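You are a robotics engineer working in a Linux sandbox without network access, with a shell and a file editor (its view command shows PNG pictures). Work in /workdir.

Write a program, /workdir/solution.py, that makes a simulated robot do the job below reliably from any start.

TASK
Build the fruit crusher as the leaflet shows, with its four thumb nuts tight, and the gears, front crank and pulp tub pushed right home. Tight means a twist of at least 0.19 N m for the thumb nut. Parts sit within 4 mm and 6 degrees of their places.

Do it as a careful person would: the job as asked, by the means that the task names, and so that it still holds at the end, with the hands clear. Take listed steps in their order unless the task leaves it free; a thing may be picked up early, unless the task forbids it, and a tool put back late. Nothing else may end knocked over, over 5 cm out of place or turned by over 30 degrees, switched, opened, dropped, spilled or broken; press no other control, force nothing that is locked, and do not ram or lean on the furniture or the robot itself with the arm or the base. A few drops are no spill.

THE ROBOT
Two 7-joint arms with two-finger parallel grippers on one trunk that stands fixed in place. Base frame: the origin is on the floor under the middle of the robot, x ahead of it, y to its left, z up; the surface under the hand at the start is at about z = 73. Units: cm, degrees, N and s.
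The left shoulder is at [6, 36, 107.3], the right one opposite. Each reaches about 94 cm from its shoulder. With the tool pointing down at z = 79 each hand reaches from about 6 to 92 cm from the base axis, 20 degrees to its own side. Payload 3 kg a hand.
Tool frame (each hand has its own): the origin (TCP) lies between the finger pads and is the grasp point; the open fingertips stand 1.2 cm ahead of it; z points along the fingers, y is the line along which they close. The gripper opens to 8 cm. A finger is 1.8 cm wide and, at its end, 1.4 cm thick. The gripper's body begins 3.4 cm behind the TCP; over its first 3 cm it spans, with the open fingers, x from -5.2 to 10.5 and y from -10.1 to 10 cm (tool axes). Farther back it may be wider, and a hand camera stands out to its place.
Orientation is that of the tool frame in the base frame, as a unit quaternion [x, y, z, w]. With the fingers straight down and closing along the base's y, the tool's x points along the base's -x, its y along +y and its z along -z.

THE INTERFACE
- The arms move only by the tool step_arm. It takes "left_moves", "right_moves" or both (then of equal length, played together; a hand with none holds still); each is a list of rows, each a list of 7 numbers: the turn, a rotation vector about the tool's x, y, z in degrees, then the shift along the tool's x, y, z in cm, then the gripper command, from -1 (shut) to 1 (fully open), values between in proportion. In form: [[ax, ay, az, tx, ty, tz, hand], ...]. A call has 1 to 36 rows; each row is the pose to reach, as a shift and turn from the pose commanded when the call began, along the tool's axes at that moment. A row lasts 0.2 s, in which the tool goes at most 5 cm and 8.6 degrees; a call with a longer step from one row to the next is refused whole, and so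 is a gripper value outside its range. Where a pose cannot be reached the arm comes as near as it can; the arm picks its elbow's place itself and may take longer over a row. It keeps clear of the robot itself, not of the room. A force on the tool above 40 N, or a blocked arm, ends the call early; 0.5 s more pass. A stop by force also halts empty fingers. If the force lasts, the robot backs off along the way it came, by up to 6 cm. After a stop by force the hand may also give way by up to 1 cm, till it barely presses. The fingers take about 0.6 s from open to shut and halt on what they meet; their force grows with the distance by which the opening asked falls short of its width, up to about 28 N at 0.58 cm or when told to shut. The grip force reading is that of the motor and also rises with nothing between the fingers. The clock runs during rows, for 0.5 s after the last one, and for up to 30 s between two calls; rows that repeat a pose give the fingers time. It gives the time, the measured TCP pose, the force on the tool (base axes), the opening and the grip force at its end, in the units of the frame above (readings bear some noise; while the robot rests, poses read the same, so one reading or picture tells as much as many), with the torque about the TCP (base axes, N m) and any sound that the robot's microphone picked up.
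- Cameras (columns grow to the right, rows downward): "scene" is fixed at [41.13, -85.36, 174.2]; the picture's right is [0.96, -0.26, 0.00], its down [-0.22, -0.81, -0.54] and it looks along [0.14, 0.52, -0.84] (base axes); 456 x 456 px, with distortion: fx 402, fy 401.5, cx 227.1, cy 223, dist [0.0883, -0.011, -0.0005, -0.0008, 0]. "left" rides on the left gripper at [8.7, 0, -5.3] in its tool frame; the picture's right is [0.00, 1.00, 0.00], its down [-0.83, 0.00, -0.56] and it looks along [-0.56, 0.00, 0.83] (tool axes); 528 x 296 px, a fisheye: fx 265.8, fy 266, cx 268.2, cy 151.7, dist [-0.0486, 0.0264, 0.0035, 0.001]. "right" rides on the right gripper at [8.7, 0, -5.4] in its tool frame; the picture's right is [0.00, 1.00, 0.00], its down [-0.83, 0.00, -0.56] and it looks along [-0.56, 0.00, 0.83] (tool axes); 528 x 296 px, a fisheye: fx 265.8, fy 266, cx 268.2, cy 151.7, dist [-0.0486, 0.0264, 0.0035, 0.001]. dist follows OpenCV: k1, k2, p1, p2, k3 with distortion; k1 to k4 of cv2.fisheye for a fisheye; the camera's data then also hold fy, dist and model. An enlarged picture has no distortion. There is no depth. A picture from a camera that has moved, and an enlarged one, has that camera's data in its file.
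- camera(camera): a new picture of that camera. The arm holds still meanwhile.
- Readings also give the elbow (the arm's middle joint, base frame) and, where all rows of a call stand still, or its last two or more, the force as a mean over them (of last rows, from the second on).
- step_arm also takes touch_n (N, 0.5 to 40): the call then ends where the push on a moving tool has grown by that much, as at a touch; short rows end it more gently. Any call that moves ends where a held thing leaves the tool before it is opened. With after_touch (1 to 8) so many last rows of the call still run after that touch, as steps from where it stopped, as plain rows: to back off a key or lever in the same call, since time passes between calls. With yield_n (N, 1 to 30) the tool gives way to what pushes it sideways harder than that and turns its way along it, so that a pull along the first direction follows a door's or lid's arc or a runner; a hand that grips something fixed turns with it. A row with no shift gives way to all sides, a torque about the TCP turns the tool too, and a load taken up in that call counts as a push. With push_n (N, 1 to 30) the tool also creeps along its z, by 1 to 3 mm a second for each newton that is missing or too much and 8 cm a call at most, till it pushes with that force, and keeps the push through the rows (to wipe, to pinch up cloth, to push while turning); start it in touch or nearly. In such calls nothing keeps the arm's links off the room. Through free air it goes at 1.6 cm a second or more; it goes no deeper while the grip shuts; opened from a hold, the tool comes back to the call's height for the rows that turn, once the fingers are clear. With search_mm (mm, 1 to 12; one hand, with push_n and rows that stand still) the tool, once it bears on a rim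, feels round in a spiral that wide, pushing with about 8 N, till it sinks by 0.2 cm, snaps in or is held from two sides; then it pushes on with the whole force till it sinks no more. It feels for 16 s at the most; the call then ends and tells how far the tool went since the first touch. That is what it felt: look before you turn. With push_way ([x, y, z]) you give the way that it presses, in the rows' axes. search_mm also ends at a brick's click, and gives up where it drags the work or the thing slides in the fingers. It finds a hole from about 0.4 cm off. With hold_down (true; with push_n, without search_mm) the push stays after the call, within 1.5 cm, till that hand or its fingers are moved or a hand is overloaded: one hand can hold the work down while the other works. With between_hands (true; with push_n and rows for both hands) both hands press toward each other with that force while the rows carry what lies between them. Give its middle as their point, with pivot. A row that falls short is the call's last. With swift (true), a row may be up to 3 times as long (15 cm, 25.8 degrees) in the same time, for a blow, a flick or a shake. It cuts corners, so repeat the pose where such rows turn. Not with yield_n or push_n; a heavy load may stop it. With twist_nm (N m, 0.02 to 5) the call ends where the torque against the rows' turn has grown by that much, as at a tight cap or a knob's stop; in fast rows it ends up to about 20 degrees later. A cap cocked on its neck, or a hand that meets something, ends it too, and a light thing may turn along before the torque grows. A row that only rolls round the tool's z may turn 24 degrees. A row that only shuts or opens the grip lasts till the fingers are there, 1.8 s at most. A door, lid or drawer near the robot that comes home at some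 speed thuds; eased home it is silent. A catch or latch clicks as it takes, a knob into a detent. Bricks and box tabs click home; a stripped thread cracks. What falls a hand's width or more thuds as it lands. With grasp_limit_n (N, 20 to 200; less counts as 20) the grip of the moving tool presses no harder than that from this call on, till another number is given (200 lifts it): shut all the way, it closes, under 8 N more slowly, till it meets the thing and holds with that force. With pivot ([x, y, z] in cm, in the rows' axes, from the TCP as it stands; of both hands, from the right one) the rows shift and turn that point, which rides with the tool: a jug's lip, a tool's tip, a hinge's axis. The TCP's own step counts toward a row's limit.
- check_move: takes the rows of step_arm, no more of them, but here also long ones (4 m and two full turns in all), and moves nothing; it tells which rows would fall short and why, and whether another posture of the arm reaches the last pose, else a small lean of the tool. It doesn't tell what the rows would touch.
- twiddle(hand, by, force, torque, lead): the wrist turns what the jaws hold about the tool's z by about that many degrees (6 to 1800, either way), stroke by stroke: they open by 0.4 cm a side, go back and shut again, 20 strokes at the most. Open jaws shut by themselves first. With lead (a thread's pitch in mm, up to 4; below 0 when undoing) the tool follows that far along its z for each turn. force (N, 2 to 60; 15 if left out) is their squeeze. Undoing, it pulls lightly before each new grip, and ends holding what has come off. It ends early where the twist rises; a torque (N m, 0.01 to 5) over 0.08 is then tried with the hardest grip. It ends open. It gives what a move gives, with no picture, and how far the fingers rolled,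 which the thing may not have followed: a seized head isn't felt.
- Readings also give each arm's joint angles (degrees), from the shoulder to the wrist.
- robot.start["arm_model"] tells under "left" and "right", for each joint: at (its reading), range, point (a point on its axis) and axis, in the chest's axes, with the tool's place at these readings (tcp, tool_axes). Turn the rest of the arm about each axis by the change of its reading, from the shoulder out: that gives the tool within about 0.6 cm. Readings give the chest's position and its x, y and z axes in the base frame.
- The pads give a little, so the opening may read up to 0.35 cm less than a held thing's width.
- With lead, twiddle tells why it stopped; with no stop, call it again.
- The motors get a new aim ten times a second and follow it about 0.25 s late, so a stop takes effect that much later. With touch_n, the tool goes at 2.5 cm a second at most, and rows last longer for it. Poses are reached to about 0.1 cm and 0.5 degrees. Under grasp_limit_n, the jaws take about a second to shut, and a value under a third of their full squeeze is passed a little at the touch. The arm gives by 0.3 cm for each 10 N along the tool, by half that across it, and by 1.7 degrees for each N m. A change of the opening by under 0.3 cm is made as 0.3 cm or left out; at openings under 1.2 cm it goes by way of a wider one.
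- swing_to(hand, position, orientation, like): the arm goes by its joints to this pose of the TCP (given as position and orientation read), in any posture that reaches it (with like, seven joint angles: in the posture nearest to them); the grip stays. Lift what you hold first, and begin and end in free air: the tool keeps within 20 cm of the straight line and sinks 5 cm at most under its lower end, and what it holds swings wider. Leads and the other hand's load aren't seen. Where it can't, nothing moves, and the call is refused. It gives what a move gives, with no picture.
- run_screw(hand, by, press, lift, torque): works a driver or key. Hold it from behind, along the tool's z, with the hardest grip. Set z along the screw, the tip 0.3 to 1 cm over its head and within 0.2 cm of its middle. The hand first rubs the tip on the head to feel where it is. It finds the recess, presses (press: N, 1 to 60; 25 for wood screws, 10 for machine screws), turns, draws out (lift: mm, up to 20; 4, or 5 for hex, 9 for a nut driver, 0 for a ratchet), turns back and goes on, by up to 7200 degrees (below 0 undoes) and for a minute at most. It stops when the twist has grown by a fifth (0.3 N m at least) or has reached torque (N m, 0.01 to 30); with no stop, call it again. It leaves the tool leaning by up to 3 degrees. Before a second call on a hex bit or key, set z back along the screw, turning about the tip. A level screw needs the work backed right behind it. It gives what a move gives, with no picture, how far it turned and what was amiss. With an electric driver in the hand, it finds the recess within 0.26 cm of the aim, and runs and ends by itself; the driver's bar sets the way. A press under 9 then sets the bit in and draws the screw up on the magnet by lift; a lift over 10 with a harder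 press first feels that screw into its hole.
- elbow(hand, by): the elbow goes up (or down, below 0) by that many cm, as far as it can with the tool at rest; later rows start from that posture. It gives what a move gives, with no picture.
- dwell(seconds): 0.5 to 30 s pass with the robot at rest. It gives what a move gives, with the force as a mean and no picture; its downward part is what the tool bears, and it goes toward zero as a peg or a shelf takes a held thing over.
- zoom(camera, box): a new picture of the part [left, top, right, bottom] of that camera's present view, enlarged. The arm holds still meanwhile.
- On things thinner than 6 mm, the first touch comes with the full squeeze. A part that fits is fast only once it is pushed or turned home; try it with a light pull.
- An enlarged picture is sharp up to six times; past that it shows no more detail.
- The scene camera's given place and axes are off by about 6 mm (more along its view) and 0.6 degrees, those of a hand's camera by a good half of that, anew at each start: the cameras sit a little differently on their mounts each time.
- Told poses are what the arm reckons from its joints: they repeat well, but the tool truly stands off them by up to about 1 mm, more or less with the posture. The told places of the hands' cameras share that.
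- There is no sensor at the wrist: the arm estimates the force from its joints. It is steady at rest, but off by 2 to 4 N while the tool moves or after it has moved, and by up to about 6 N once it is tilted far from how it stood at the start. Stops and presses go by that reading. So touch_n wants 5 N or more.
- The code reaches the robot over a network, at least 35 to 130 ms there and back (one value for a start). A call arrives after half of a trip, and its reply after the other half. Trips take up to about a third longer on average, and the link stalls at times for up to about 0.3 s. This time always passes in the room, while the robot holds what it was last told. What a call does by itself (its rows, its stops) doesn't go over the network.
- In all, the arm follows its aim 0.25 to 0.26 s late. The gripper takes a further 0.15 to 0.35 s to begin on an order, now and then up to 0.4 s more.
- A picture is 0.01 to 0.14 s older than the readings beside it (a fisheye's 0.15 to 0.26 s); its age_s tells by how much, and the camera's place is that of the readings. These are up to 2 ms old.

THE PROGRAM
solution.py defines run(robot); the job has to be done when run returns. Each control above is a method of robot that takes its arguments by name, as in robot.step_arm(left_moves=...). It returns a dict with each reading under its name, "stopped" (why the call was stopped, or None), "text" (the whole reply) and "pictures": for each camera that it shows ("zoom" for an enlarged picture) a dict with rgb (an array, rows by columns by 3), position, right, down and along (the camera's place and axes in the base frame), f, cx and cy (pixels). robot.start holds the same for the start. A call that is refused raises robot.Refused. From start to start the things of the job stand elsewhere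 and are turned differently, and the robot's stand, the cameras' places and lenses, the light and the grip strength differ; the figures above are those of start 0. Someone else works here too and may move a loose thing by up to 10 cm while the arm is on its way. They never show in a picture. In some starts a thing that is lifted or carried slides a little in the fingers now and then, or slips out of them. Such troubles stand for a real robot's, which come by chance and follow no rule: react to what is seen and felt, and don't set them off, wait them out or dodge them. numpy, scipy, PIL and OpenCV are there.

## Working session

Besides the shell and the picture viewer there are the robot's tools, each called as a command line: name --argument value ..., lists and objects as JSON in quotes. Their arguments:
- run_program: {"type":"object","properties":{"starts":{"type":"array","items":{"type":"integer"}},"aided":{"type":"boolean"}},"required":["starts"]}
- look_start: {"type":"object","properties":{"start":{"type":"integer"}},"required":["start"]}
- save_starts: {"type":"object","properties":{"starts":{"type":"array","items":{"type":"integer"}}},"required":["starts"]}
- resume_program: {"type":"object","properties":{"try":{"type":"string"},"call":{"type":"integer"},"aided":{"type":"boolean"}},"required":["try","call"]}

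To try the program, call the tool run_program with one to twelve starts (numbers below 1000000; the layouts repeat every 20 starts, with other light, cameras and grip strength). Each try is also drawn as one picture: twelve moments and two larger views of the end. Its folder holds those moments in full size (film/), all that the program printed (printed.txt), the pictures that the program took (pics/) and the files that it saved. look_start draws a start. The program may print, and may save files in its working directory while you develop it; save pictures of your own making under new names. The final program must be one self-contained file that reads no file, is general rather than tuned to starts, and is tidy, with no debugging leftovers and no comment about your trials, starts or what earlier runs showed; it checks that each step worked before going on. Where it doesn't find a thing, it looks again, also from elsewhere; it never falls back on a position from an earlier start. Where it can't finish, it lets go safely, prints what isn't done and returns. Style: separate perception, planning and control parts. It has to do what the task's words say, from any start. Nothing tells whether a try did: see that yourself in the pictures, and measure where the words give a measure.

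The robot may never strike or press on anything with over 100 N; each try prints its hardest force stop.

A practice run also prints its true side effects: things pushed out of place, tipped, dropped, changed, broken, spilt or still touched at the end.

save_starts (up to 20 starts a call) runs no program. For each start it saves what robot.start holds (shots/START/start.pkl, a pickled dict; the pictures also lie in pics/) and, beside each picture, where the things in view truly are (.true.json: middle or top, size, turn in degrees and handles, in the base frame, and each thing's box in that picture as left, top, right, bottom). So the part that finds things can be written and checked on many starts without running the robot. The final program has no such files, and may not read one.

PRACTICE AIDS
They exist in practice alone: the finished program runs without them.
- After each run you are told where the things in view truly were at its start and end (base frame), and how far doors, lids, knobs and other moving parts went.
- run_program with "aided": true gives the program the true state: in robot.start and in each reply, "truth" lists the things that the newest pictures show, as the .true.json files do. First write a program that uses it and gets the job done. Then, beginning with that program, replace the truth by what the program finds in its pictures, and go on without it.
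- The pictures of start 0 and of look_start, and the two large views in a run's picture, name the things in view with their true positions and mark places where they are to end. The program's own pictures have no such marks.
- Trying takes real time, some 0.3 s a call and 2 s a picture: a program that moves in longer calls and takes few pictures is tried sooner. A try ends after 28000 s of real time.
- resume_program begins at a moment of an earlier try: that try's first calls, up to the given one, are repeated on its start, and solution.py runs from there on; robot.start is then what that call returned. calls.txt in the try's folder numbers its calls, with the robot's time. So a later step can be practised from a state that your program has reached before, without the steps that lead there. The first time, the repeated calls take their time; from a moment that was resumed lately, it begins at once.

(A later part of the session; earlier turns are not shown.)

```bash
cd /workdir && cat src/40_kin.py src/42_plan.py src/50_control.py
```

```text
# ======================================================================================
# Planning
# ======================================================================================

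class Kinematics:
    """One arm's joints, for telling beforehand which poses it reaches with room to spare."""

    def __init__(self, model, chest):
        self.at = np.array(model["at"], float)
        self.low, self.high = np.array(model["range"], float).T
        self.points = apply(chest, model["point"])
        self.axes = unit(np.array(model["axis"]) @ chest[:3, :3].T)
        tool = shift(*model["tcp"])
        tool[:3, :3] = Rotation.from_matrix(np.array(model["tool_axes"]).T).as_matrix()
        self.tool = chest @ tool
        self.shoulder = self.points[0]

    def forward(self, joints):
        """Tool poses, and each joint's point and axis, for rows of joint angles."""
        chain = np.tile(np.eye(4), (len(joints), 1, 1))
        points, axes = [], []
        for point, axis, angles in zip(self.points, self.axes, np.radians(joints - self.at).T):
            points.append(chain[:, :3, :3] @ point + chain[:, :3, 3])
            axes.append(chain[:, :3, :3] @ axis)
            link = np.tile(np.eye(4), (len(joints), 1, 1))
            link[:, :3, :3] = Rotation.from_rotvec(np.outer(angles, axis)).as_matrix()
            link[:, :3, 3] = point - link[:, :3, :3] @ point
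            chain = chain @ link
        return chain @ self.tool, np.stack(points, 1), np.stack(axes, 1)

    def bearing(self, point):
        return heading(np.asarray(point)[:2] - self.shoulder[:2])

    def _descend(self, joints, targets, ease, low, high):
        """Moves the joints toward the targets within limits. Tells which have arrived."""
        for _ in range(22):
            poses, points, axes = self.forward(joints)
            spin = Rotation.from_matrix(targets[:, :3, :3] @ poses[:, :3, :3].transpose(0, 2, 1))
            error = np.c_[(targets[:, :3, 3] - poses[:, :3, 3]) / 30, spin.as_rotvec()][..., None]
            levers = np.cross(axes, poses[:, None, :3, 3] - points) / 30
            jacobian = np.concatenate([levers, axes], axis=2)
            free = ease * np.where((joints > low) & (joints < high), 1, 0.05)
            jacobian = jacobian * free[..., None]
            damping = 0.001 + 0.02 * np.abs(error).max(axis=1, keepdims=True)
            normal = jacobian.transpose(0, 2, 1) @ jacobian + damping * np.eye(6)
            step = np.degrees(jacobian @ np.linalg.solve(normal, error))[..., 0] * free
            step *= np.minimum(1, 20 / (np.abs(step).max(axis=1, keepdims=True) + 1e-9))
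            joints = np.clip(joints + step, low, high)
        return joints, np.abs(error).max(axis=(1, 2)) < 0.006

    def _room(self, joints):
        room = np.minimum(joints - self.low, self.high - joints)
        room[:, 2] = 40 - np.abs(joints[:, 2]) / 2
        room[:, 3] = np.minimum(3 * room[:, 3], joints[:, 3] - 33)
        room[:, 4] -= 50
        room[:, 6] -= 15
        return room.min(axis=1)

    def solve(self, targets):
        """Joint angles for each pose, and their room in degrees (below 0: not reached).

        The elbow stays up, unless swinging it aside spares the wrist its limits.
        """
        targets = np.array(targets)
        joints = np.tile([0, 10, 0, 115, 0, 60, 0.0], (len(targets), 1))
        wrists = targets[:, :3, 3] - 20 * targets[:, :3, 2]
        joints[:, 0] = self.axes[0, 2] * heading((wrists - self.shoulder).T)
        poses, _, axes = self.forward(joints)
        rest = Rotation.from_matrix(targets[:, :3, :3] @ poses[:, :3, :3].transpose(0, 2, 1))
        joints[:, 6] = np.einsum("ij,ij->i", rest.as_rotvec(degrees=True), axes[:, 6])
        spin_freely = np.eye(7)[6] * 360
        joints, arrived = self._descend(joints, targets, np.array([1, 1, 0.1, 1, 1, 1, 1]),
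                                        self.low - spin_freely, self.high + spin_freely)
        middle = (self.low[6] + self.high[6]) / 2
        joints[:, 6] = middle + wrap(joints[:, 6] - middle)
        room = np.where(arrived, self._room(joints), -99)
        cramped = np.flatnonzero(arrived & (room < 6) & (joints[:, 3] > 90))
        if len(cramped):
            margin = np.array([10, 10, 0, 3, 70, 10, 25])
            swung, arrived = self._descend(joints[cramped], targets[cramped], np.ones(7),
                                           self.low + margin, self.high - margin)
            better = arrived & (self._room(swung) > 6)
            joints[cramped[better]], room[cramped[better]] = swung[better], 6
        return joints, room


def bounds(shape, pose):
    corners = apply(pose, shape.corners)
    return corners.min(axis=0), corners.max(axis=0)


class Obstacles:
    """The table and what stands on it, as (shape, pose) pairs."""

    def __init__(self, level, bodies):
        self.level = level
        self.bodies = [(shape, pose, *bounds(shape, pose), apply(pose, shape.points))
                       for shape, pose in bodies]

    def clearance(self, movers, enough=3.0, table=True):
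        """The least distance of the moving bodies from the obstacles, up to `enough`."""
        least = enough
        for shape, pose in movers:
            low, high = bounds(shape, pose)
            if table:
                least = min(least, low[2] - self.level)
            own = apply(pose, shape.points)
            for other, place, other_low, other_high, points in self.bodies:
                margin = max(least, 0)
                start = np.maximum(low, other_low) - margin
                end = np.minimum(high, other_high) + margin
                if (start > end).any():
                    continue
                for solid, at, probes in ((other, place, own), (shape, pose, points)):
                    probes = probes[((probes > start) & (probes < end)).all(axis=1)]
                    if len(probes):
                        least = min(least, solid.distance(apply(inverse(at), probes)).min())
        return least


def route(kinematics, joints, start, goal, movers, obstacles, margin=2.5):
    """Poses that lead up, across as the joints go, and down, no higher than obstacles demand.

    `movers` gives the hand's bodies, with its load, at a tool pose.
    """
    final = kinematics.solve([goal])[0][0]
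    count = 2 + int(max(gap(start, goal)[0] / 2.5, np.abs(final - joints)[3:].max() / 10))
    fractions = np.linspace(0, 1, count)
    swing = kinematics.forward(np.linspace(joints, final, count))[0]
    first, last = twist_between(swing[0], start), twist_between(swing[-1], goal)
    across = [nudged(pose, first + part * (last - first)) for pose, part in zip(swing, fractions)]
    for pose, z in zip(across, np.linspace(start[2, 3], goal[2, 3], count)):
        pose[2, 3] = z

    def raised(pose):
        return shift(z=max(0, height - pose[2, 3])) @ pose

    height = min(start[2, 3], goal[2, 3])
    for pose in across:
        while obstacles.clearance(movers(raised(pose)), margin) < margin:
            height = max(height, pose[2, 3]) + 1
    return [raised(pose) for pose in across] + [goal]


def viewpoints(arm, obstacles, target, distance, yaw, lean):
    """Clear, reachable tool poses that aim the camera at a point, nearest to the wish first."""
    lens = apply(arm.mount, [0, 0, distance])
    changes = sorted(itertools.product(range(-90, 91, 30), range(-40, 41, 10)),
                     key=lambda change: abs(change[0]) + 2 * abs(change[1]))
    poses = [shift(*target) @ tilted(yaw + swing, lean + tip) @ shift(*-lens)
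             for swing, tip in changes if -35 <= lean + tip <= 45]
    for pose, room in zip(poses, arm.kinematics.solve(poses)[1]):
        if room > 8 and obstacles.clearance(hand_bodies(pose, 8)) >= 3:
            yield pose


def tilted(yaw, lean=0):
    """The tool's attitude from above.

    At yaw 0 the jaws close along y and the camera is toward -x; `lean` raises the camera.
    """
    return turn(Z, yaw) @ turn(Y, lean) @ POINTING_DOWN


def hold(point, yaw, lean=0):
    """The tool's pose with the middle of its pads at a point."""
    return shift(*point) @ tilted(yaw, lean) @ shift(z=-PAD_MIDDLE)


Grip = collections.namedtuple("Grip", "pose width")
Move = collections.namedtuple("Move", "cost thing arm grip symmetry goal")

PAD_MIDDLE, HOVER, SPARE_OPENING, TALLEST = 0.33, 7.5, 1.2, 27.0
STATIONS = {"right": [(-12, -4), (-14, -22), (-8, -38), (14, -38), (24, -24), (16, -4)],
            "left": [(16, 20), (14, 46), (-8, 46), (-10, 26), (-14, 8)]}
HALF_TURNS = [np.eye(4), turn(Z, 180)]
QUARTER_ROLLS = [turn(Y, angle) for angle in range(0, 360, 90)]
SYMMETRIES = {
    "block": HALF_TURNS, "hopper": HALF_TURNS, "crank": [np.eye(4)], "tub": [np.eye(4)],
    "roller": [roll @ turn(Y, play) for roll in QUARTER_ROLLS for play in (0, 7.5, -7.5)],
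    "bar": [half @ turn(X, angle) for half in HALF_TURNS for angle in (0, 180)],
    "gear": [half @ roll for half in HALF_TURNS for roll in QUARTER_ROLLS],
    "nut": [turn(Z, angle) for angle in range(0, 360, 30)]}
FITTING_GRIPS = {
    "block": [Grip(hold((0, 0, 0.57), yaw), 2.5) for yaw in (0, 180)],
    "roller": [Grip(hold((0, -8.35, 0), 90, -18), 0.9)],
    "bar": [Grip(hold((0, 0, 0.66), yaw), 1.68) for yaw in (0, 180)],
    "nut": [Grip(hold((0, 0, 1.35), yaw), 2.64) for yaw in range(0, 360, 30)],
    "gear": [Grip(turn(Y, roll) @ hold((0, 0, 1.75), yaw), 1.39)
             for roll in (0, 15, -15) for yaw in (0, 180)],
    "crank": [Grip(hold((0, -1.25, 0.1), 90), 2.19)],
    "hopper": [Grip(hold((x, y, 7.2), yaw + 90 * (y == 0), lean), 0.3)
               for x, y in ((0, 6.85), (0, -6.85), (7.35, 0), (-7.35, 0))
               for yaw in (0, 180) for lean in (0, 20)],
    "tub": [Grip(hold((-8.9, 0, 3.6), 0, lean), 2.4) for lean in (-10, -20, -30)]}

HANG = 60


def way_out(kind, pose):
    """The poses through which a part is lifted.

    A roller held by its square is too heavy to stay level, so it is swung up to hang.
    """
    if kind != "roller":
        return [shift(z=5) @ pose]
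    support = shift(0, 6.1, -0.65)
    swing = [shift(z=tilt / HANG) @ pose @ support @ turn(X, -tilt) @ inverse(support)
             for tilt in np.linspace(0, HANG, 7)[1:]]
    return swing + [shift(z=4) @ swing[-1]]


class Planner:
    """Chooses which arm takes which part, and how."""

    def __init__(self, scene, arms):
        self.scene, self.arms = scene, arms

    @staticmethod
    def _strain(arm, paths):
        """For each list of tool poses, a cost for nearness to the arm's limits; inf if beyond."""
        room = arm.kinematics.solve([pose for path in paths for pose in path])[1]
        room = room.reshape(len(paths), -1).min(axis=1)
        return np.where(room > 2, (1 - np.minimum(room, 30) / 30) ** 2 * 2, np.inf)

    def moves(self, thing, pose, goals, grips):
        """The ways of taking a part from a pose to a goal, cheapest first.

        A goal is a list of the part's poses on its way in; it is let go at the last one.
        """
        obstacles = Obstacles(self.scene.level, self.scene.bodies(thing))
        symmetries = SYMMETRIES[thing.kind]
        picks = {(g, s): [pose @ symmetry @ grip.pose @ shift(z=-back) for back in (0, 3, HOVER)]
                 + [way_out(thing.kind, pose @ symmetry)[-1] @ grip.pose]
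                 for (g, grip), (s, symmetry) in itertools.product(enumerate(grips), enumerate(symmetries))
                 if (pose @ symmetry @ grip.pose)[2, 2] < -0.6}
        puts = {(g, k): [step @ grips[g].pose for step in goal]
                for g in {g for g, _ in picks} for k, goal in enumerate(goals)}
        if not picks or not puts:
            return []

        @functools.cache
        def tightness(picking, g, k):
            spare, least = (SPARE_OPENING, 0.15) if picking else (0.3, 0.0)
            bodies = [body for tool in (picks if picking else puts)[g, k]
                      for body in hand_bodies(tool, grips[g].width + spare)]
            lowest = min(bounds(*body)[0][2] - (body[0] is not FINGER) * 0.5 for body in bodies)
            room = obstacles.clearance(bodies, 1.0, table=False)
            return 2 * (1 - room) if room > least and lowest > self.scene.level else np.inf

        rough = []
        for arm in self.arms:
            pick_strain = dict(zip(picks, self._strain(arm, list(picks.values()))))
            put_strain = dict(zip(puts, self._strain(arm, list(puts.values()))))
            for (g, s), k in itertools.product(picks, range(len(goals))):
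                first, last = picks[g, s][0], puts[g, k][-1]
                distance, angle = gap(first, last)
                cost = (pick_strain[g, s] + put_strain[g, k] + distance / 100 + angle / 400
                        + 3 * (2 + first[2, 2] + last[2, 2]))
                if np.isfinite(cost):
                    rough.append((cost, g, s, k, arm))
        found = []
        for cost, g, s, k, arm in sorted(rough, key=lambda row: row[0]):
            if found and cost > min(move.cost for move in found):
                break
            cost += tightness(True, g, s)
            if np.isfinite(cost) and np.isfinite(cost := cost + tightness(False, g, k)):
                found.append(Move(cost, thing, arm, grips[g], symmetries[s], goals[k]))
        return sorted(found, key=lambda move: move.cost)

    def to_seat(self, kind, way_in):
        """The move that brings a loose part to its seat, or None; far-off parts go first."""
        moves = [move for thing in self.scene.loose(kind)
                 for move in self.moves(thing, thing.pose, [way_in], FITTING_GRIPS[kind])[:1]]
        return min(moves, key=lambda move: move.cost - move.thing.middle[1] / 8, default=None)


# ======================================================================================
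# Control
# ======================================================================================

class Setback(Exception):
    """A step went wrong in a way that another attempt may mend."""


class Arm:
    """One arm with its gripper and camera."""

    ROW_CM, ROW_DEGREES, ROWS_PER_CALL = 4.8, 8.2, 20

    def __init__(self, robot, side):
        self.robot, self.side = robot, side
        start = robot.start
        chest = from_axes(start["chest position"], start["chest axes"])
        self.kinematics = Kinematics(start["arm_model"][side], chest)
        self.read(start)
        self.lens = {key: start["pictures"][side][key] for key in ("f", "cx", "cy")}
        self.mount = inverse(self.tool) @ View(start["pictures"][side], self.tool, self.opening).told
        self.correction = np.zeros(6)
        self.jaws = min(8.0, self.opening)

    def read(self, reply):
        self.tool = shift(*reply[f"{self.side}_position"])
        self.tool[:3, :3] = Rotation.from_quat(reply[f"{self.side}_orientation"]).as_matrix()
        self.force = np.array(reply[f"{self.side}_force"], float)
        self.opening = float(reply[f"{self.side}_gripper_width"])
        self.joints = np.array(reply[f"{self.side}_joint angles"], float)
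        self.stopped = reply["stopped"]
        return reply

    def play(self, poses, **options):
        """Runs one row for each pose."""
        rows = [[*np.roll(to_twist(inverse(self.tool) @ pose), 3).tolist(), self.jaws / 4 - 1]
                for pose in poses]
        return self.read(self.robot.step_arm(**{f"{self.side}_moves": rows}, **options))

    def paced(self, waypoints, pace):
        """One pose a row along the waypoints, easing in and out; `pace` 1 is full speed."""
        points = [self.tool, *waypoints]
        legs = [max(np.divide(gap(a, b), (self.ROW_CM, self.ROW_DEGREES))) + 1e-6
                for a, b in zip(points, points[1:])]
        ends = np.cumsum(legs)
        count = int(np.ceil(ends[-1] / pace + 1.5))
        steps = np.minimum(1, 0.4 * np.minimum(np.arange(count) + 1, count - np.arange(count)))
        poses = []
        for reached in np.cumsum(steps) / steps.sum() * ends[-1]:
            leg = min(np.searchsorted(ends, reached), len(legs) - 1)
            poses.append(blend(points[leg + 1], points[leg], (ends[leg] - reached) / legs[leg]))
        return poses

    def follow(self, waypoints, pace=1.0):
        """Moves through free air."""
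        poses = self.paced(waypoints, pace) + [waypoints[-1]]
        for part in np.array_split(poses, -(-len(poses) // self.ROWS_PER_CALL)):
            self.play(part)
            distance, angle = gap(self.tool, part[-1])
            if self.stopped or distance > 0.5 or angle > 2:
                raise Setback(f"the {self.side} arm fell short: {self.stopped}")

    def creep(self, waypoints, speed=1.0, touch=10):
        """Moves at `speed` cm/s until it meets `touch` newtons. Tells whether it got through."""
        poses = []
        for start, goal in zip([self.tool, *waypoints], waypoints):
            distance, angle = gap(start, goal)
            count = int(np.clip(np.ceil(max(distance, angle / 8) / (0.2 * speed)),
                                1, 36 // len(waypoints)))
            poses += [blend(start, goal, (k + 1) / count) for k in range(count)]
        self.play(poses, touch_n=touch)
        if not self.stopped and gap(self.tool, poses[-1])[0] > 0.25:
            self.play([self.tool @ inverse(poses[-1]) @ self.tool])
            return False
        return not self.stopped

    def set_jaws(self, opening):
        self.jaws = float(np.clip(opening, 0, 8))
        self.play([self.tool])

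    def raise_elbow(self):
        self.read(self.robot.elbow(hand=self.side, by=30))

    def picture(self, point, radius):
        """An enlarged view of a ball about the point."""
        local = apply(inverse(self.tool @ self.mount), point)
        off_axis = np.arctan2(np.linalg.norm(local[:2]), local[2])
        column, row = unit(local[:2]) * off_axis * self.lens["f"] + [self.lens["cx"], self.lens["cy"]]
        half = np.clip(np.arctan2(radius, np.linalg.norm(local)) * self.lens["f"], 44, 205)
        column, row = np.clip(column, half + 1, 527 - half), np.clip(row, 9, 287)
        area = [float(v) for v in (column - half, row - 8, column + half, row + 8)]
        self.read(self.robot.dwell(seconds=0.5))
        reply = self.robot.zoom(camera=self.side, box=area)
        view = View(reply["pictures"]["zoom"], self.tool, self.opening)
        view.pose = view.corrected(self.correction)
        keep_view(self, view)  #D
        return view
```

```bash
cd /workdir && cat src/55_handle.py src/60_job.py
```

```text
class Handler:
    """Looks at, picks up, carries and lines up things, with one arm at a time."""

    def __init__(self, robot):
        self.robot = robot
        self.left, self.right = Arm(robot, "left"), Arm(robot, "right")
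        self.arm = self.left
        self.scene = Scene()
        self.planner = Planner(self.scene, [self.right, self.left])
        self.frames = {}
        self.headroom = TALLEST
        self.load = self.grip = self.grasp = None

    # ---- Moving ----

    def obstacles(self):
        return Obstacles(self.scene.level + self.headroom, self.scene.bodies(self.load))

    def movers(self, tool):
        held = [(self.load.shape, tool @ self.grasp)] if self.load else []
        return hand_bodies(tool, self.arm.opening) + held

    def travel(self, goal):
        arm = self.arm
        path = route(arm.kinematics, arm.joints, arm.tool, goal, self.movers, self.obstacles())
        arm.follow(path, 0.6 if self.load else 1.0)
        if abs(arm.joints[2]) > 30:
            arm.raise_elbow()

    def park(self):
        side = 1 if self.arm is self.left else -1
        self.travel(hold(self.arm.kinematics.shoulder + [24, side * 26, 4], side * 30))

    def use(self, arm):
        if arm is not self.arm:
            self.park()
            self.arm = arm

    # ---- Looking ----

    def look(self, target, distance, radius, yaw=None, lean=30):
        """A view of a ball about the target, or None if the arm can't get there."""
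        yaw = self.arm.kinematics.bearing(target) if yaw is None else yaw
        for pose in viewpoints(self.arm, self.obstacles(), target, distance, yaw, lean):
            self.travel(pose)
            return self.arm.picture(target, radius)
        return None

    def find_frame(self):
        self.use(self.right)
        for spot in ((58, -15), (58, 15), (58, -45)):
            wide = self.look([*spot, TABLE_Z], 50, 50, yaw=0, lean=20)
            for patch in wide.patches("green")[:2] if wide else ():
                view = self.look(wide.on_level(patch, TABLE_Z + 8), 40, 21, yaw=0)
                found = self.scene.sightings([view], Finder("frame"), 1) if view else []
                for pose, _ in found:
                    self.scene.things.append(Thing("frame", pose @ turn(Z, 180 * (pose[0, 0] < 0))))
                    return
        raise Setback("the frame is nowhere to be seen")

    def calibrate_camera(self):
        arm = self.arm
        target = apply(self.scene.frame, [0, 0, 10])
        bearing = arm.kinematics.bearing(target)
        side = 1 if arm is self.right else -1
        views = [self.look(target, 32, 15, bearing + side * swing, 10) for swing in (-70, 40, 150)]
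        pads = []
        for opening in (6.5, 2.0):
            arm.set_jaws(opening)
            pads.append(arm.picture(apply(arm.tool, PAD_MIDDLE * Z), opening / 2 + 2.4))
        arm.set_jaws(8)
        arm.correction, self.frames[arm] = calibrate([v for v in views if v], pads, self.scene.frame)
        note('calibrated', arm.side, arm.correction, to_twist(self.frames[arm]))  #D
        self.scene.move_frame(self.frames[arm])
        self.scene.level = np.mean([frame[2, 3] for frame in self.frames.values()])

    def sweep(self, spots, swing=0):
        """Views from above of spots given in the frame's axes."""
        targets = apply(self.scene.frame, [(*spot, 0) for spot in spots])
        views = [self.look(target, 47, 26, self.arm.kinematics.bearing(target) + swing)
                 for target in targets]
        return [view for view in views if view]

    def survey(self):
        self.find_frame()
        views = []
        for arm in (self.right, self.left):
            self.use(arm)
            self.calibrate_camera()
            views += self.sweep(STATIONS[arm.side])
        missing = self.scene.take_stock(views)
        note('missing', missing)  #D
        self.headroom = 0

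    def locate(self, thing, view=None):
        """Measures a loose thing from close by. Tells whether it is still there."""
        view = view or self.arm.picture(thing.middle, thing.shape.radius + 1.5)
        swivel = min(4, np.degrees(0.2 / thing.shape.radius))
        slack = [0.25, 0.25, 0.06, 0.2, 3 if thing.kind in ("roller", "gear") else 0.2, swivel]
        pivot = shift(*thing.middle) @ turn(Z, heading(thing.pose[:3, 1]) - 90)
        pose, rating = search([view], thing.shape, thing.pose, slack, self.scene.bodies(thing), pivot)
        note('locate', thing.kind, twist_between(thing.pose, pose), rating)  #D
        show(view, [(thing.shape, pose)], self.scene.bodies(thing), f'locate {rating:.2f}')  #D
        if rating > SURE:
            thing.pose = pose
        return rating > SURE

    def measure_frame(self, view, *without):
        """Takes the frame's pose from a view, so that the arm's own errors drop out."""
        scene = self.scene
        scene.move_frame(self.frames[self.arm])
        pivot = shift(*self.arm.tool[:3, 3])
        pose, rating = search([view], SHAPES["frame"], scene.frame, [0.12] * 3 + [0.15] * 3,
                              scene.bodies(scene.things[0], *without), pivot)
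        note('frame', twist_between(pivot, pose @ inverse(scene.frame) @ pivot), rating)  #D
        if rating > 0.35:
            scene.move_frame(pose)

    def measure_load(self, view):
        """Takes from a view how the load sits between the pads."""
        tool, load = self.arm.tool, self.load
        pivot = tool @ shift(z=PAD_MIDDLE)
        pose, rating = max((search([view], load.shape, tool @ self.grasp, slack,
                                   self.scene.bodies(load), pivot) for slack in (SNUG, SLIPPED)),
                           key=lambda result: result[1])
        note('load', load.kind, to_twist(inverse(tool) @ pose @ self.grip.pose), rating)  #D
        show(view, [(load.shape, pose)], [], f'load {rating:.2f}')  #D
        if rating < SURE:
            raise Setback(f"the {load.kind} doesn't sit in the hand as it should")
        load.pose, self.grasp = pose, inverse(tool) @ pose

    def inspect(self, thing, slack, radius=None):
        """Measures a thing on the frame. Returns its pose in the frame's axes, or None."""
        view = self.arm.picture(thing.middle, radius or thing.shape.radius + 3)
        self.measure_frame(view)
        others = self.scene.bodies(thing)
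        pose, rating = search([view], thing.shape, thing.pose, slack, others, thing.pose)
        note('inspect', thing.kind, to_twist(inverse(self.scene.frame) @ pose), rating)  #D
        show(view, [(thing.shape, pose), others[0]], others[1:], f'inspect {rating:.2f}')  #D
        if rating < SURE:
            return None
        thing.pose = pose
        return inverse(self.scene.frame) @ pose

    # ---- Handling ----

    def pick(self, move):
        thing, grip = move.thing, move.grip
        self.use(move.arm)
        arm = self.arm
        arm.jaws = grip.width + SPARE_OPENING
        self.travel(thing.pose @ move.symmetry @ grip.pose @ shift(z=-HOVER))
        if not self.locate(thing):
            raise Setback(f"the {thing.kind} is no longer where it was")
        tool = thing.pose @ move.symmetry @ grip.pose
        arm.follow([tool @ shift(z=-4)], 0.5)
        if not arm.creep([tool], 2.0):
            raise Setback(f"something is in the way of the {thing.kind}")
        arm.set_jaws(0)
        if not -0.5 < arm.opening - grip.width < 0.3:
            raise Setback(f"the jaws missed the {thing.kind}")
        self.load, self.grip, self.grasp = thing, grip, inverse(grip.pose)
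        arm.follow([pose @ grip.pose for pose in way_out(thing.kind, arm.tool @ self.grasp)], 0.25)
        self.measure_load(arm.picture(apply(arm.tool @ self.grasp, thing.shape.middle) / 2
                                      + arm.tool[:3, 3] / 2, thing.shape.radius + 1))

    def carrying_to(self, place):
        """The tool pose that has the load at a place given in the frame's axes."""
        return self.scene.frame @ place @ inverse(self.grasp)

    def line_up(self, place, focus, radius):
        """Brings the load to a place on the frame by looking at both in one view."""
        self.travel(self.carrying_to(shift(z=1.5) @ place))
        for _ in range(4):
            view = self.arm.picture(apply(self.scene.frame, focus), radius)
            self.measure_load(view)
            self.measure_frame(view)
            show(view, [(self.load.shape, self.load.pose), self.scene.bodies()[0]], self.scene.bodies(self.load)[1:], 'line up')  #D
            goal = self.carrying_to(place)
            distance, angle = gap(self.arm.tool, goal)
            note('line up', twist_between(self.arm.tool, goal))  #D
            if distance < 0.25 and angle < 1:
                return view
            self.arm.creep([goal], 2.0)

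    def slide(self, *places, speed=0.8, touch=9):
        """Eases the load through places on the frame. Returns the place where it ends."""
        self.arm.creep([self.carrying_to(place) for place in places], speed, touch)
        note('slide', to_twist(inverse(self.scene.frame @ places[-1]) @ self.arm.tool @ self.grasp), self.arm.stopped)  #D
        return inverse(self.scene.frame) @ self.arm.tool @ self.grasp

    def shove(self, point, way, attitude, opening, run_up, force=30):
        """Pushes with the fingertips toward a point of the frame. Returns how far short they end."""
        arm = self.arm
        corners = PAD.corners * [1, 0, 1]
        tip = corners[np.argmax(apply(attitude, corners) @ way)]

        def short_by(distance):
            return self.scene.frame @ shift(*(point - distance * way)) @ attitude @ shift(*-tip)

        arm.jaws = opening
        self.travel(shift(z=5) @ short_by(run_up))
        if not arm.creep([short_by(run_up)], 2.5):
            raise Setback("something is in the way of the fingers")
        arm.creep([short_by(0.3)], 1.5, 8)
        note('shove', (point - apply(inverse(self.scene.frame) @ arm.tool, tip)) @ way, arm.force)  #D
        arm.creep([short_by(-1.6)], 0.45, force)
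        short = (point - apply(inverse(self.scene.frame) @ arm.tool, tip)) @ way
        note('shoved', short, arm.force)  #D
        arm.play([short_by(short + 0.6), short_by(short + 1.2)])
        return short

    def let_go(self, spare=0.8):
        self.load.pose = self.arm.tool @ self.grasp
        self.load = None
        self.arm.set_jaws(self.grip.width + spare)

    def withdraw(self, distance=HOVER):
        self.arm.follow([self.arm.tool @ shift(z=-distance)], 0.3)


# ======================================================================================
# The job
# ======================================================================================

class Builder(Handler):
    """The leaflet's steps. Places are given in the frame's axes."""

    def fetch(self, kind, way_in):
        move = self.planner.to_seat(kind, [self.scene.frame @ place for place in way_in])
        if move is None:
            raise Setback(f"no {kind} can be brought to its place")
        note('move', move.arm.side, kind, move.thing.middle, move.cost)  #D
        self.pick(move)
        self.scene.move_frame(self.frames[self.arm])
        return self.load

    def fit_block(self, end, side):
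        seat = shift(end * SHAFT_X, side * WALL_Y, NOTCH_FLOOR + 1.3)
        block = self.fetch("block", [shift(z=4.5) @ seat, seat])
        self.line_up(shift(z=3.4) @ seat, seat[:3, 3] + 2 * Z, 5)
        self.slide(shift(z=2.9) @ seat)
        self.slide(shift(z=2.0) @ seat, speed=0.5)
        self.slide(shift(z=-0.1) @ seat)
        self.let_go()
        block.fitted = True
        self.withdraw()
        self.inspect(block, [0.1, 0.1, 0.1, 1, 1, 1])

    def fit_roller(self, end):
        """The roller only just fits between the blocks. So its far end is rested on the far
        block, and its near end is swung down, dipped in and drawn to the near block."""
        seat = shift(end * SHAFT_X, 0, SHAFT_Z)

        def resting(tilt):
            return (shift(end * SHAFT_X, BODY_Y + 0.55, WALL_TOP + 0.05) @ turn(X, -tilt)
                    @ shift(0, -BODY_Y, 2.28))

        roller = self.fetch("roller", [shift(z=4) @ resting(HANG), resting(HANG / 2), seat])
        self.line_up(shift(z=2.5) @ resting(HANG), seat[:3, 3] + [0, -1, 2], 13)
        self.slide(shift(z=1) @ resting(HANG - 10), resting(HANG - 15), speed=1.5)
        self.slide(*[resting(tilt) for tilt in np.linspace(HANG - 15, -5, 7)[1:]], speed=2, touch=15)
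        drawn = self.slide(shift(y=-0.8) @ resting(-5), speed=0.5, touch=12)
        self.slide(shift(0, drawn[1, 3] + 0.45, -0.05) @ seat, touch=15)
        self.let_go()
        roller.fitted, roller.pose = True, self.scene.frame @ seat
        self.withdraw()
        self.inspect(roller, [0.1, 0.1, 0.1, 0.5, 2, 0.5])

    def fit_bar(self, side):
        seat = shift(0, side * WALL_Y, WALL_TOP + 0.5)
        bar = self.fetch("bar", [shift(z=4.5) @ seat, shift(z=0.6) @ seat])
        self.line_up(shift(z=3.2) @ seat, apply(shift(z=3.2) @ seat @ self.grip.pose, [4.5, 0, 1]), 9)
        self.slide(shift(z=2.7) @ seat)
        self.slide(shift(z=1.9) @ seat, speed=0.5)
        self.slide(shift(z=0.5) @ seat)
        self.let_go()
        bar.fitted, bar.pose = True, self.scene.frame @ seat
        self.withdraw()
        self.inspect(bar, [0.1, 0.1, 0.15, 0.5, 0.7, 0.5])

    def fit_nut(self, end, side):
        seat = shift(end * STUD_X, side * WALL_Y, STUD_TOP + 1.6)
        nut = self.fetch("nut", [shift(z=2) @ seat, seat])
        self.line_up(shift(z=0.9) @ seat, seat[:3, 3] - Z, 5)
        self.slide(shift(z=0.3) @ seat)
        self.slide(shift(z=-1.4) @ seat, speed=0.4, touch=6)
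        self.load = None
        for _ in range(4):
            self.arm.read(self.robot.twiddle(hand=self.arm.side, by=1260, force=15, torque=0.36, lead=1.5))
            note('nut z', (inverse(self.scene.frame) @ self.arm.tool @ self.grasp)[:3, 3])  #D
            if self.arm.stopped:
                break
        self.arm.jaws = self.arm.opening
        nut.fitted, nut.pose = True, self.arm.tool @ self.grasp
        self.withdraw()
        self.inspect(nut, [0.05, 0.05, 0.3, 0.5, 0.5, 0.1])

    def shaft_roll(self, view, end):
        """How far the square of a shaft is turned about y."""
        roller = min((thing for thing in self.scene.things if thing.kind == "roller"),
                     key=lambda thing: -end * thing.middle[0])
        place = self.scene.frame @ shift(end * SHAFT_X, 0, SHAFT_Z)
        pose, rating = search([view], SHAFT, place, [0.05, 0.1, 0.05, 0.1, 20, 0.1],
                              self.scene.bodies(roller), place)
        roll = wrap(to_twist(inverse(place) @ pose)[4], 90)
        note('shaft', to_twist(inverse(place) @ pose), rating)  #D
        show(view, [(SHAFT, pose)], self.scene.bodies(roller), f'shaft {rating:.2f}')  #D
        return roll

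    def read_bore(self, gear):
        """Finds how a gear's square hole is turned, which its twelve teeth don't tell."""
        axis = heading(gear.pose[:3, 1])
        bearing = self.arm.kinematics.bearing(gear.middle)
        for yaw in sorted((axis, axis + 180), key=lambda yaw: abs(wrap(yaw - bearing))):
            view = self.look(gear.middle, 22, 4.5, yaw, -5)
            if view and self.locate(gear, view):
                others = self.scene.bodies(gear)
                poses = [gear.pose @ turn(Y, roll) for roll in (0, 30, 60)]
                ratings = [fit([view], BORE, pose, [0.04] * 3 + [0.1, 1, 0.1], others, pose)[1]
                           for pose in poses]
                note('bore', np.array(ratings))  #D
                show(view, [(BORE, poses[np.argmax(ratings)])], others, 'bore')  #D
                if max(ratings) > np.median(ratings) + 0.2:
                    gear.pose = poses[np.argmax(ratings)]
                    return
        raise Setback("the gear's hole can't be made out")

    def fit_gear(self, end):
        def on_shaft(y, roll):
            return shift(end * SHAFT_X, y, SHAFT_Z) @ turn(Y, roll)

        wanted = -15 if end > 0 else 0
        self.use(self.right)
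        for gear in self.scene.loose("gear")[:2 * (end > 0)]:
            self.read_bore(gear)
        gear = self.fetch("gear", [on_shaft(-12, 0), on_shaft(-9.35, wanted)])
        view = self.line_up(on_shaft(-12, 0), [end * SHAFT_X, -9, SHAFT_Z], 6)
        roll = self.shaft_roll(view, end)
        self.slide(on_shaft(-11.4, roll))
        self.slide(on_shaft(-10.5, roll), speed=0.5)
        self.slide(on_shaft(-9.35, roll))
        self.slide(on_shaft(-9.35, wanted), speed=1.5)
        self.let_go(0.5)
        gear.fitted = True
        self.withdraw(4)
        self.inspect(gear, [0.05, 0.3, 0.05, 0.5, 4, 0.5])
        self.shove(np.array([end * SHAFT_X, SHOULDER_Y - 1.39, SHAFT_Z]), Y, tilted(90, -25), 1.8, 2.3)
        gear.pose = self.scene.frame @ on_shaft(SHOULDER_Y - 0.695, wanted)
        self.withdraw(5)
        self.inspect(gear, [0.05, 0.3, 0.05, 0.5, 4, 0.5])

    def fit_crank(self):
        def on_shaft(y, roll):
            return shift(-SHAFT_X, y, SHAFT_Z) @ turn(Y, roll)

        roll = self.shaft_roll(self.look(apply(self.scene.frame, [-SHAFT_X, -9.5, SHAFT_Z]), 19, 4, 60, -5), -1)
        crank = self.fetch("crank", [on_shaft(-11.5, 0), on_shaft(-8.6, 0)])
        self.line_up(on_shaft(-11.5, roll), [-SHAFT_X + 2, -11, SHAFT_Z], 8)
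        self.slide(on_shaft(-10.7, roll))
        self.slide(on_shaft(-9.9, roll), speed=0.5)
        self.slide(on_shaft(-8.3, roll), touch=12)
        self.let_go()
        crank.fitted = True
        self.withdraw(5)
        self.inspect(crank, [0.05, 0.3, 0.05, 0.5, 30, 0.5])
        self.shove(np.array([-SHAFT_X, SHOULDER_Y - 1.39 - 2.9, SHAFT_Z]), Y, tilted(90, -25), 0, 1.7)
        self.withdraw(5)
        self.inspect(crank, [0.05, 0.3, 0.05, 0.5, 30, 0.5])

    def fit_hopper(self):
        seat = shift(z=SEAT_TOP)
        hopper = self.fetch("hopper", [shift(z=3) @ seat, seat])
        self.line_up(shift(z=2) @ seat, [0, 0, SEAT_TOP + 3], 14)
        self.slide(shift(z=1.0) @ seat)
        self.slide(shift(z=-0.1) @ seat, speed=0.5)
        self.let_go()
        hopper.fitted = True
        self.withdraw()
        self.inspect(hopper, [0.15, 0.15, 0.2, 1.5, 1.5, 1])

    def fit_tub(self):
        seat = shift(0.25, 0, BOARD_TOP)
        tub = self.fetch("tub", [shift(-17.5, 0, 0.5) @ seat, shift(-5, 0, 0) @ seat])
        self.line_up(shift(-17.5, 0, 0.5) @ seat, [-13, 0, 5], 12)
        self.slide(shift(-15.5, 0, 0.45) @ seat)
        self.slide(shift(-5, 0, 0.4) @ seat, speed=2.5)
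        self.slide(shift(-5, 0, 0) @ seat)
        self.let_go()
        tub.fitted = True
        self.withdraw(4)
        self.shove(apply(seat, [-10, 0, 3.7]), X, tilted(0, -30), 0, 5.6)
        tub.pose = self.scene.frame @ seat
        self.withdraw(5)
        self.inspect(tub, [0.3, 0.2, 0.05, 0.2, 0.2, 1.5])

    def steps(self):
        corners = [(end, side) for side in SIGNS for end in SIGNS]
        return ([("survey", self.survey, ())]
                + [("block", self.fit_block, corner) for corner in corners]
                + [("roller", self.fit_roller, (end,)) for end in SIGNS]
                + [("bar", self.fit_bar, (side,)) for side in SIGNS]
                + [("nut", self.fit_nut, corner) for corner in corners]
                + [("gear", self.fit_gear, (end,)) for end in SIGNS]
                + [("crank", self.fit_crank, ()), ("hopper", self.fit_hopper, ()),
                   ("tub", self.fit_tub, ())])
```

```bash
cd /workdir && cat dev/build.sh dev/mk.sh dev/hooks.py dev/x_run.py dev/env.py dev/sub.py dev/lg.sh dev/tile.py; ls runs; ls shots
```

```text
#!/bin/bash
# build.sh final            -> tidy solution.py
# build.sh [extra files]    -> dev build with hooks
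cd /workdir
if [ "$1" = final ]; then cat src/*.py | grep -v '#D$' > solution.py
else cat src/*.py dev/hooks.py "$@" > solution.py; fi
python3 -m py_compile solution.py && wc -l solution.py
#!/bin/bash
# mk.sh LAST [run step]  -> dev build, optionally resuming at a step of a run
cd /workdir
if [ -n "$2" ]; then f=$(ls runs/$2*/state_$(printf %02d $3)_*.pkl | tail -1); echo "RESUME='$(base64 -w0 $f)'" > /tmp/cfg.py; echo $f; else echo "RESUME=None" > /tmp/cfg.py; fi
echo "LAST=$1" >> /tmp/cfg.py
dev/build.sh /tmp/cfg.py dev/x_run.py $EXTRA


# ---------------------------------------------------------------- dev hooks
import time as _time, pickle as _pickle, os as _os
np.set_printoptions(suppress=True, linewidth=200, precision=2)
_CALLS = [0]
_T0 = _time.time()
def note(*a):
    with open('log.txt', 'a') as f: print(f'[{_CALLS[0]} {_time.time()-_T0:.0f}s]', *[np.round(x, 3) if isinstance(x, (float, np.floating)) else x for x in a], file=f)
def keep_view(arm, view):
    view.call = _CALLS[0]
    with open('views.pkl', 'ab') as f:
        _pickle.dump(dict(call=_CALLS[0], side=arm.side, tool=arm.tool, opening=arm.opening, correction=arm.correction, truth=_TRUTH[0]), f)
_TRUTH = [None]
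class Logged:
    def __init__(s, robot): s._r = robot; s.start = robot.start; s.Refused = robot.Refused
    def __getattr__(s, name):
        if name.startswith('_'): raise AttributeError(name)
        def call(**kw):
            try: r = getattr(s._r, name)(**kw)
            except s.Refused as e:
                note('  REFUSED', name, e); raise
            _CALLS[0] += 1
            if r.get('truth') is not None: _TRUTH[0] = r['truth']
            h = kw.get('hand') or kw.get('camera') or ('left' if 'left_moves' in kw else 'right')
            o = {k: v for k, v in kw.items() if not k.endswith('_moves') and k not in ('hand', 'box', 'camera')}
            if name == 'zoom' or h + '_position' not in r: note('  .', name, h[0], r['text'][:300] if name == 'check_move' else '')
            else:
                rows = kw.get(h + '_moves', [])
                note('  .', name, h[0], len(rows), np.array(rows[-1]) if rows else '', o or '', 'p', np.array(r[h + '_position']), 'F', np.array(r[h + '_force']).round(1), 'M', np.array(r[h + '_moment']),
                     'w', r[h + '_gripper_width'], 'g', r[h + '_grasp_force'], 'j', np.array(r[h + '_joint angles']).round().astype(int), r['stopped'] or '')
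                extra = [l for l in r['text'].split('\n') if l.strip() and not l.startswith(('left_', 'right_', 'chest', 'time', 'truth', 'left joints', 'right joints'))]
                if extra: note('    T', ' | '.join(extra)[:500])
            return r
        return call
def show(view, items, others=(), txt=''):
    im = np.ascontiguousarray(view.rgb[:, :, ::-1])
    for k, (sh, T) in enumerate(items):
        px = view.edges_of(sh, T, [o for j, o in enumerate(items) if j != k] + list(others))[1]
        for p in px: cv2.circle(im, tuple(np.round(p * 16).astype(int)), 10, (255, 0, 255) if k == 0 else (0, 255, 255), -1, cv2.LINE_AA, 4)
    cv2.putText(im, txt, (3, 520), 0, 0.6, (0, 0, 255), 2)
    cv2.imwrite(f'o{_CALLS[0]:04d}.jpg', im, [cv2.IMWRITE_JPEG_QUALITY, 88])
    names = {id(v): k for k, v in SHAPES.items()}
    with open('shown.pkl', 'ab') as f:
        _pickle.dump(dict(call=view.call, txt=txt, items=[(names.get(id(s)), T) for s, T in items], others=[(names.get(id(s)), T) for s, T in others]), f)

def save_state(b, k):
    d = dict(step=k, calls=_CALLS[0], start={a: v for a, v in b.robot.start.items() if a not in ('pictures', 'truth')},
             pics={s: {a: (v if a != 'rgb' else v[:4, :4]) for a, v in b.robot.start['pictures'][s].items()} for s in ('left', 'right')},
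             arms={a.side: {x: v for x, v in a.__dict__.items() if x not in ('robot', 'kinematics')} for a in (b.left, b.right)},
             frames={a.side: f for a, f in b.frames.items()}, arm=b.arm.side, level=b.scene.level, headroom=b.headroom,
             things=[{x: v for x, v in t.__dict__.items() if x != 'shape'} for t in b.scene.things])
    _pickle.dump(d, open(f'state_{k:02d}_{_CALLS[0]}.pkl', 'wb'))
def run(robot):
    import base64
    robot = Logged(robot); first = 0
    if RESUME:
        d = _pickle.loads(base64.b64decode(RESUME)); robot.start = dict(d['start'], pictures=d['pics'])
    b = Builder(robot)
    if RESUME:
        first, _CALLS[0] = d['step'], d['calls']
        for a in (b.left, b.right): a.__dict__.update(d['arms'][a.side]); b.frames[a] = d['frames'][a.side]
        b.arm, b.scene.level, b.headroom = getattr(b, d['arm']), d['level'], d['headroom']
        for t in d['things']: b.scene.things.append(Thing(t['kind'], t['pose'])); b.scene.things[-1].__dict__.update(t)
    for k, (name, f, args) in enumerate(b.steps()):
        if first <= k <= LAST + 1:
            save_state(b, k)
            if k > LAST: break
            note('=====', k, name, args); f(*args)
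import os
os.environ['OMP_NUM_THREADS']=os.environ['OPENBLAS_NUM_THREADS']='1'
import json,sys,glob,time,pickle
for _f in sorted(glob.glob('/workdir/src/*.py')): exec(compile(open(_f).read(),_f,'exec'))
np.set_printoptions(suppress=True,linewidth=160)
def load(f):
    c=json.load(open(f[:-4]+'.json'));c['rgb']=cv2.imread(f)[:,:,::-1].copy();v=View(c,np.eye(4),8);v.name=f;return v
def draw(v,items,sc=1.0,txt=None):
    im=cv2.resize(v.rgb[:,:,::-1],None,fx=sc,fy=sc,interpolation=cv2.INTER_CUBIC if sc>1 else cv2.INTER_AREA)
    for k,(sh,T) in enumerate(items):
        _,px,_,_=v.edges_of(sh,T,[o for j,o in enumerate(items) if j!=k])
        for p in px: cv2.circle(im,tuple(np.round(((p+.5)*sc-.5)*16).astype(int)),8,(255,0,255),-1,cv2.LINE_AA,4)
    if txt: cv2.putText(im,txt,(3,14),0,0.45,(0,0,255),1)
    return im
def tile(ims,cols,out):
    ims=list(ims)
    while len(ims)%cols: ims.append(np.zeros_like(ims[0]))
    cv2.imwrite(out,np.vstack([np.hstack(ims[i:i+cols]) for i in range(0,len(ims),cols)]))
def loadrun(run):
    run=run if '/' in run else glob.glob(f'/workdir/runs/{run}*')[0]
    recs=[]
    with open(run+'/views.pkl','rb') as f:
        while True:
            try: recs.append(pickle.load(f))
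            except EOFError: break
    files=sorted(glob.glob(run+'/pics/*_zoom.png'),key=lambda f:int(f.split('/')[-1].split('_')[0]))[-len(recs):]
    out=[]
    for f,r in zip(files,recs):
        v=load(f); v.__dict__.update(r); v.screens=hand_bodies(v.tool,v.opening)[:3]; v.pose=v.corrected(r['correction'] if r['correction'].shape==(6,) else np.zeros(6)); out.append(v)
    return out
def note(*a): pass
NAMES={'bearing block':'block','fluted roller':'roller','gear':'gear','keeper bar':'bar','crank':'crank','hopper':'hopper','pulp tub':'tub','thumb nut':'nut'}
def truth(start):
    seen={}
    for f in glob.glob(f'/workdir/shots/{start%20}/pics/*.true.json'):
        for t in json.load(open(f))['things']: seen[(t['name'],tuple(t['centre']))]=(NAMES[t['name']],np.array(t['centre']),t['yaw'])
    return list(seen.values())
FRAMES=[(60,-20),(60,-15),(45,-10),(60,-10),(60,-15),(55,-15),(65,-15),(50,-10),(55,-5),(55,-5),(55,-5),(60,-5),(45,-5),(60,-25),(55,-10),(60,-20),(60,-5),(75,-15),(45,-25),(65,-25)]
def survey_views(run):
    V=loadrun(run); fr=np.load(os.path.dirname(V[0].name)+'/../frame.npy'); fr=shift(*fr[:3,3])@turn(Z,heading(fr[:3,0])); out=[]
    for side in ('left','right'):
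        W=[v for v in V if v.side==side]; pads=[v for v in W if v.opening<7]; k=W.index(pads[-1]); fv=[v for v in W[k+1:k+5] if v.focal>505]
        c,f=calibrate(fv,pads,fr)
        for v in W:
            if v not in pads: v.pose=v.corrected(c); out.append(v)
    return out,f
def show(*a): pass
def keep_view(*a): pass
class FakeRobot: pass
def restore(run, step):
    d=pickle.load(open(sorted(glob.glob(f'/workdir/runs/{run}*/state_{step:02d}_*.pkl'))[-1],'rb'))
    r=FakeRobot(); r.start=dict(d['start'],pictures=d['pics']); b=Builder(r)
    for a in (b.left,b.right): a.__dict__.update(d['arms'][a.side]); b.frames[a]=d['frames'][a.side]
    b.arm,b.scene.level,b.headroom=getattr(b,d['arm']),d['level'],d['headroom']
    for t in d['things']: b.scene.things.append(Thing(t['kind'],t['pose'])); b.scene.things[-1].__dict__.update(t)
    return b
def shown(run):
    run=glob.glob(f'/workdir/runs/{run}*')[0]; out={}
    with open(run+'/shown.pkl','rb') as f:
        while True:
            try: d=pickle.load(f); out[d['call']]=d
            except EOFError: break
    return out
def srun(k): return f'{24+k//10:03d}_start{100+k}'
import glob as _g
def _find(a):
    fs=[f for f in sorted(_g.glob('/workdir/src/*.py')) if a in open(f).read()]
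    assert len(fs)==1 and open(fs[0]).read().count(a)==1,(fs,a); return fs[0]
def sub(a,b):
    f=_find(a); s=open(f).read(); open(f,'w').write(s.replace(a,b))
def between(a,b,new):
    f=_find(a); s=open(f).read(); i=s.index(a); j=s.index(b,i+1) if b else len(s); open(f,'w').write(s[:i]+new+s[j:])
#!/bin/bash
# lg.sh [run] : compact log (no dwell/zoom, no joints)
r=$(ls -d /workdir/runs/${1}* | tail -1)
grep -v -e '\. dwell' -e '\. zoom' -e 'T stopped in row' $r/log.txt | sed -E 's/ j \[[^]]*\]//; s/ +/ /g; s/\[ /[/g; s/^\[([0-9]+) [0-9]+s\]/\1/; s/\. step_arm/./; s/; the commanded pose.*//; s/the force on the tool changed by as much as was asked/TOUCH/; s/ M \[[^]]*\]//' | cut -c1-${2:-330}
import sys,cv2,numpy as np
# tile.py out cols scale files...
out,cols,sc=sys.argv[1],int(sys.argv[2]),float(sys.argv[3])
ims=[cv2.imread(f) for f in sys.argv[4:]]
ims=[cv2.resize(i,None,fx=sc,fy=sc,interpolation=cv2.INTER_CUBIC if sc>1 else cv2.INTER_AREA) for i in ims]
h=max(i.shape[0] for i in ims);w=max(i.shape[1] for i in ims)
R=(len(ims)+cols-1)//cols
M=np.zeros((R*h,cols*w,3),np.uint8)
for k,i in enumerate(ims):
    cv2.putText(i,sys.argv[4+k].split('/')[-1][:-4],(3,12),0,0.4,(0,0,255),1)
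    M[k//cols*h:k//cols*h+i.shape[0],k%cols*w:k%cols*w+i.shape[1]]=i
cv2.imwrite(out,M)
002_start1
003_start8
004_start8
005_start8
006_start8
007_start8
008_start0
008_start13
008_start17
008_start18
009_start17
010_start37
010_start38
011_start22
011_start27
011_start32
012_start22
012_start27
013_start28
014_start28
015_start28
016_start28
017_start28
018_start28
019_start28
020_start28
021_start28
022_start28
023_start28
024_start100
024_start101
024_start102
024_start103
024_start104
024_start105
024_start106
024_start107
024_start108
024_start109
025_start110
025_start111
025_start112
025_start113
025_start114
025_start115
025_start116
025_start117
025_start118
025_start119
026_start112
0
1
10
11
12
13
14
15
16
17
18
19
2
3
4
5
6
7
8
9
```

```bash
cd /workdir && ls shots/0/pics && python3 dev/tile.py view/all_a.png 4 0.85 $(for k in 0 1 2 3 4 5 6 7 8 9 10 11; do ls shots/$k/pics/*scene.png; done) && python3 dev/tile.py view/all_b.png 4 0.85 $(for k in 12 13 14 15 16 17 18 19; do ls shots/$k/pics/*scene.png; done)
```

```text
000_left.json
000_left.png
000_left.true.json
000_right.json
000_right.png
000_right.true.json
000_scene.json
000_scene.png
000_scene.true.json
```

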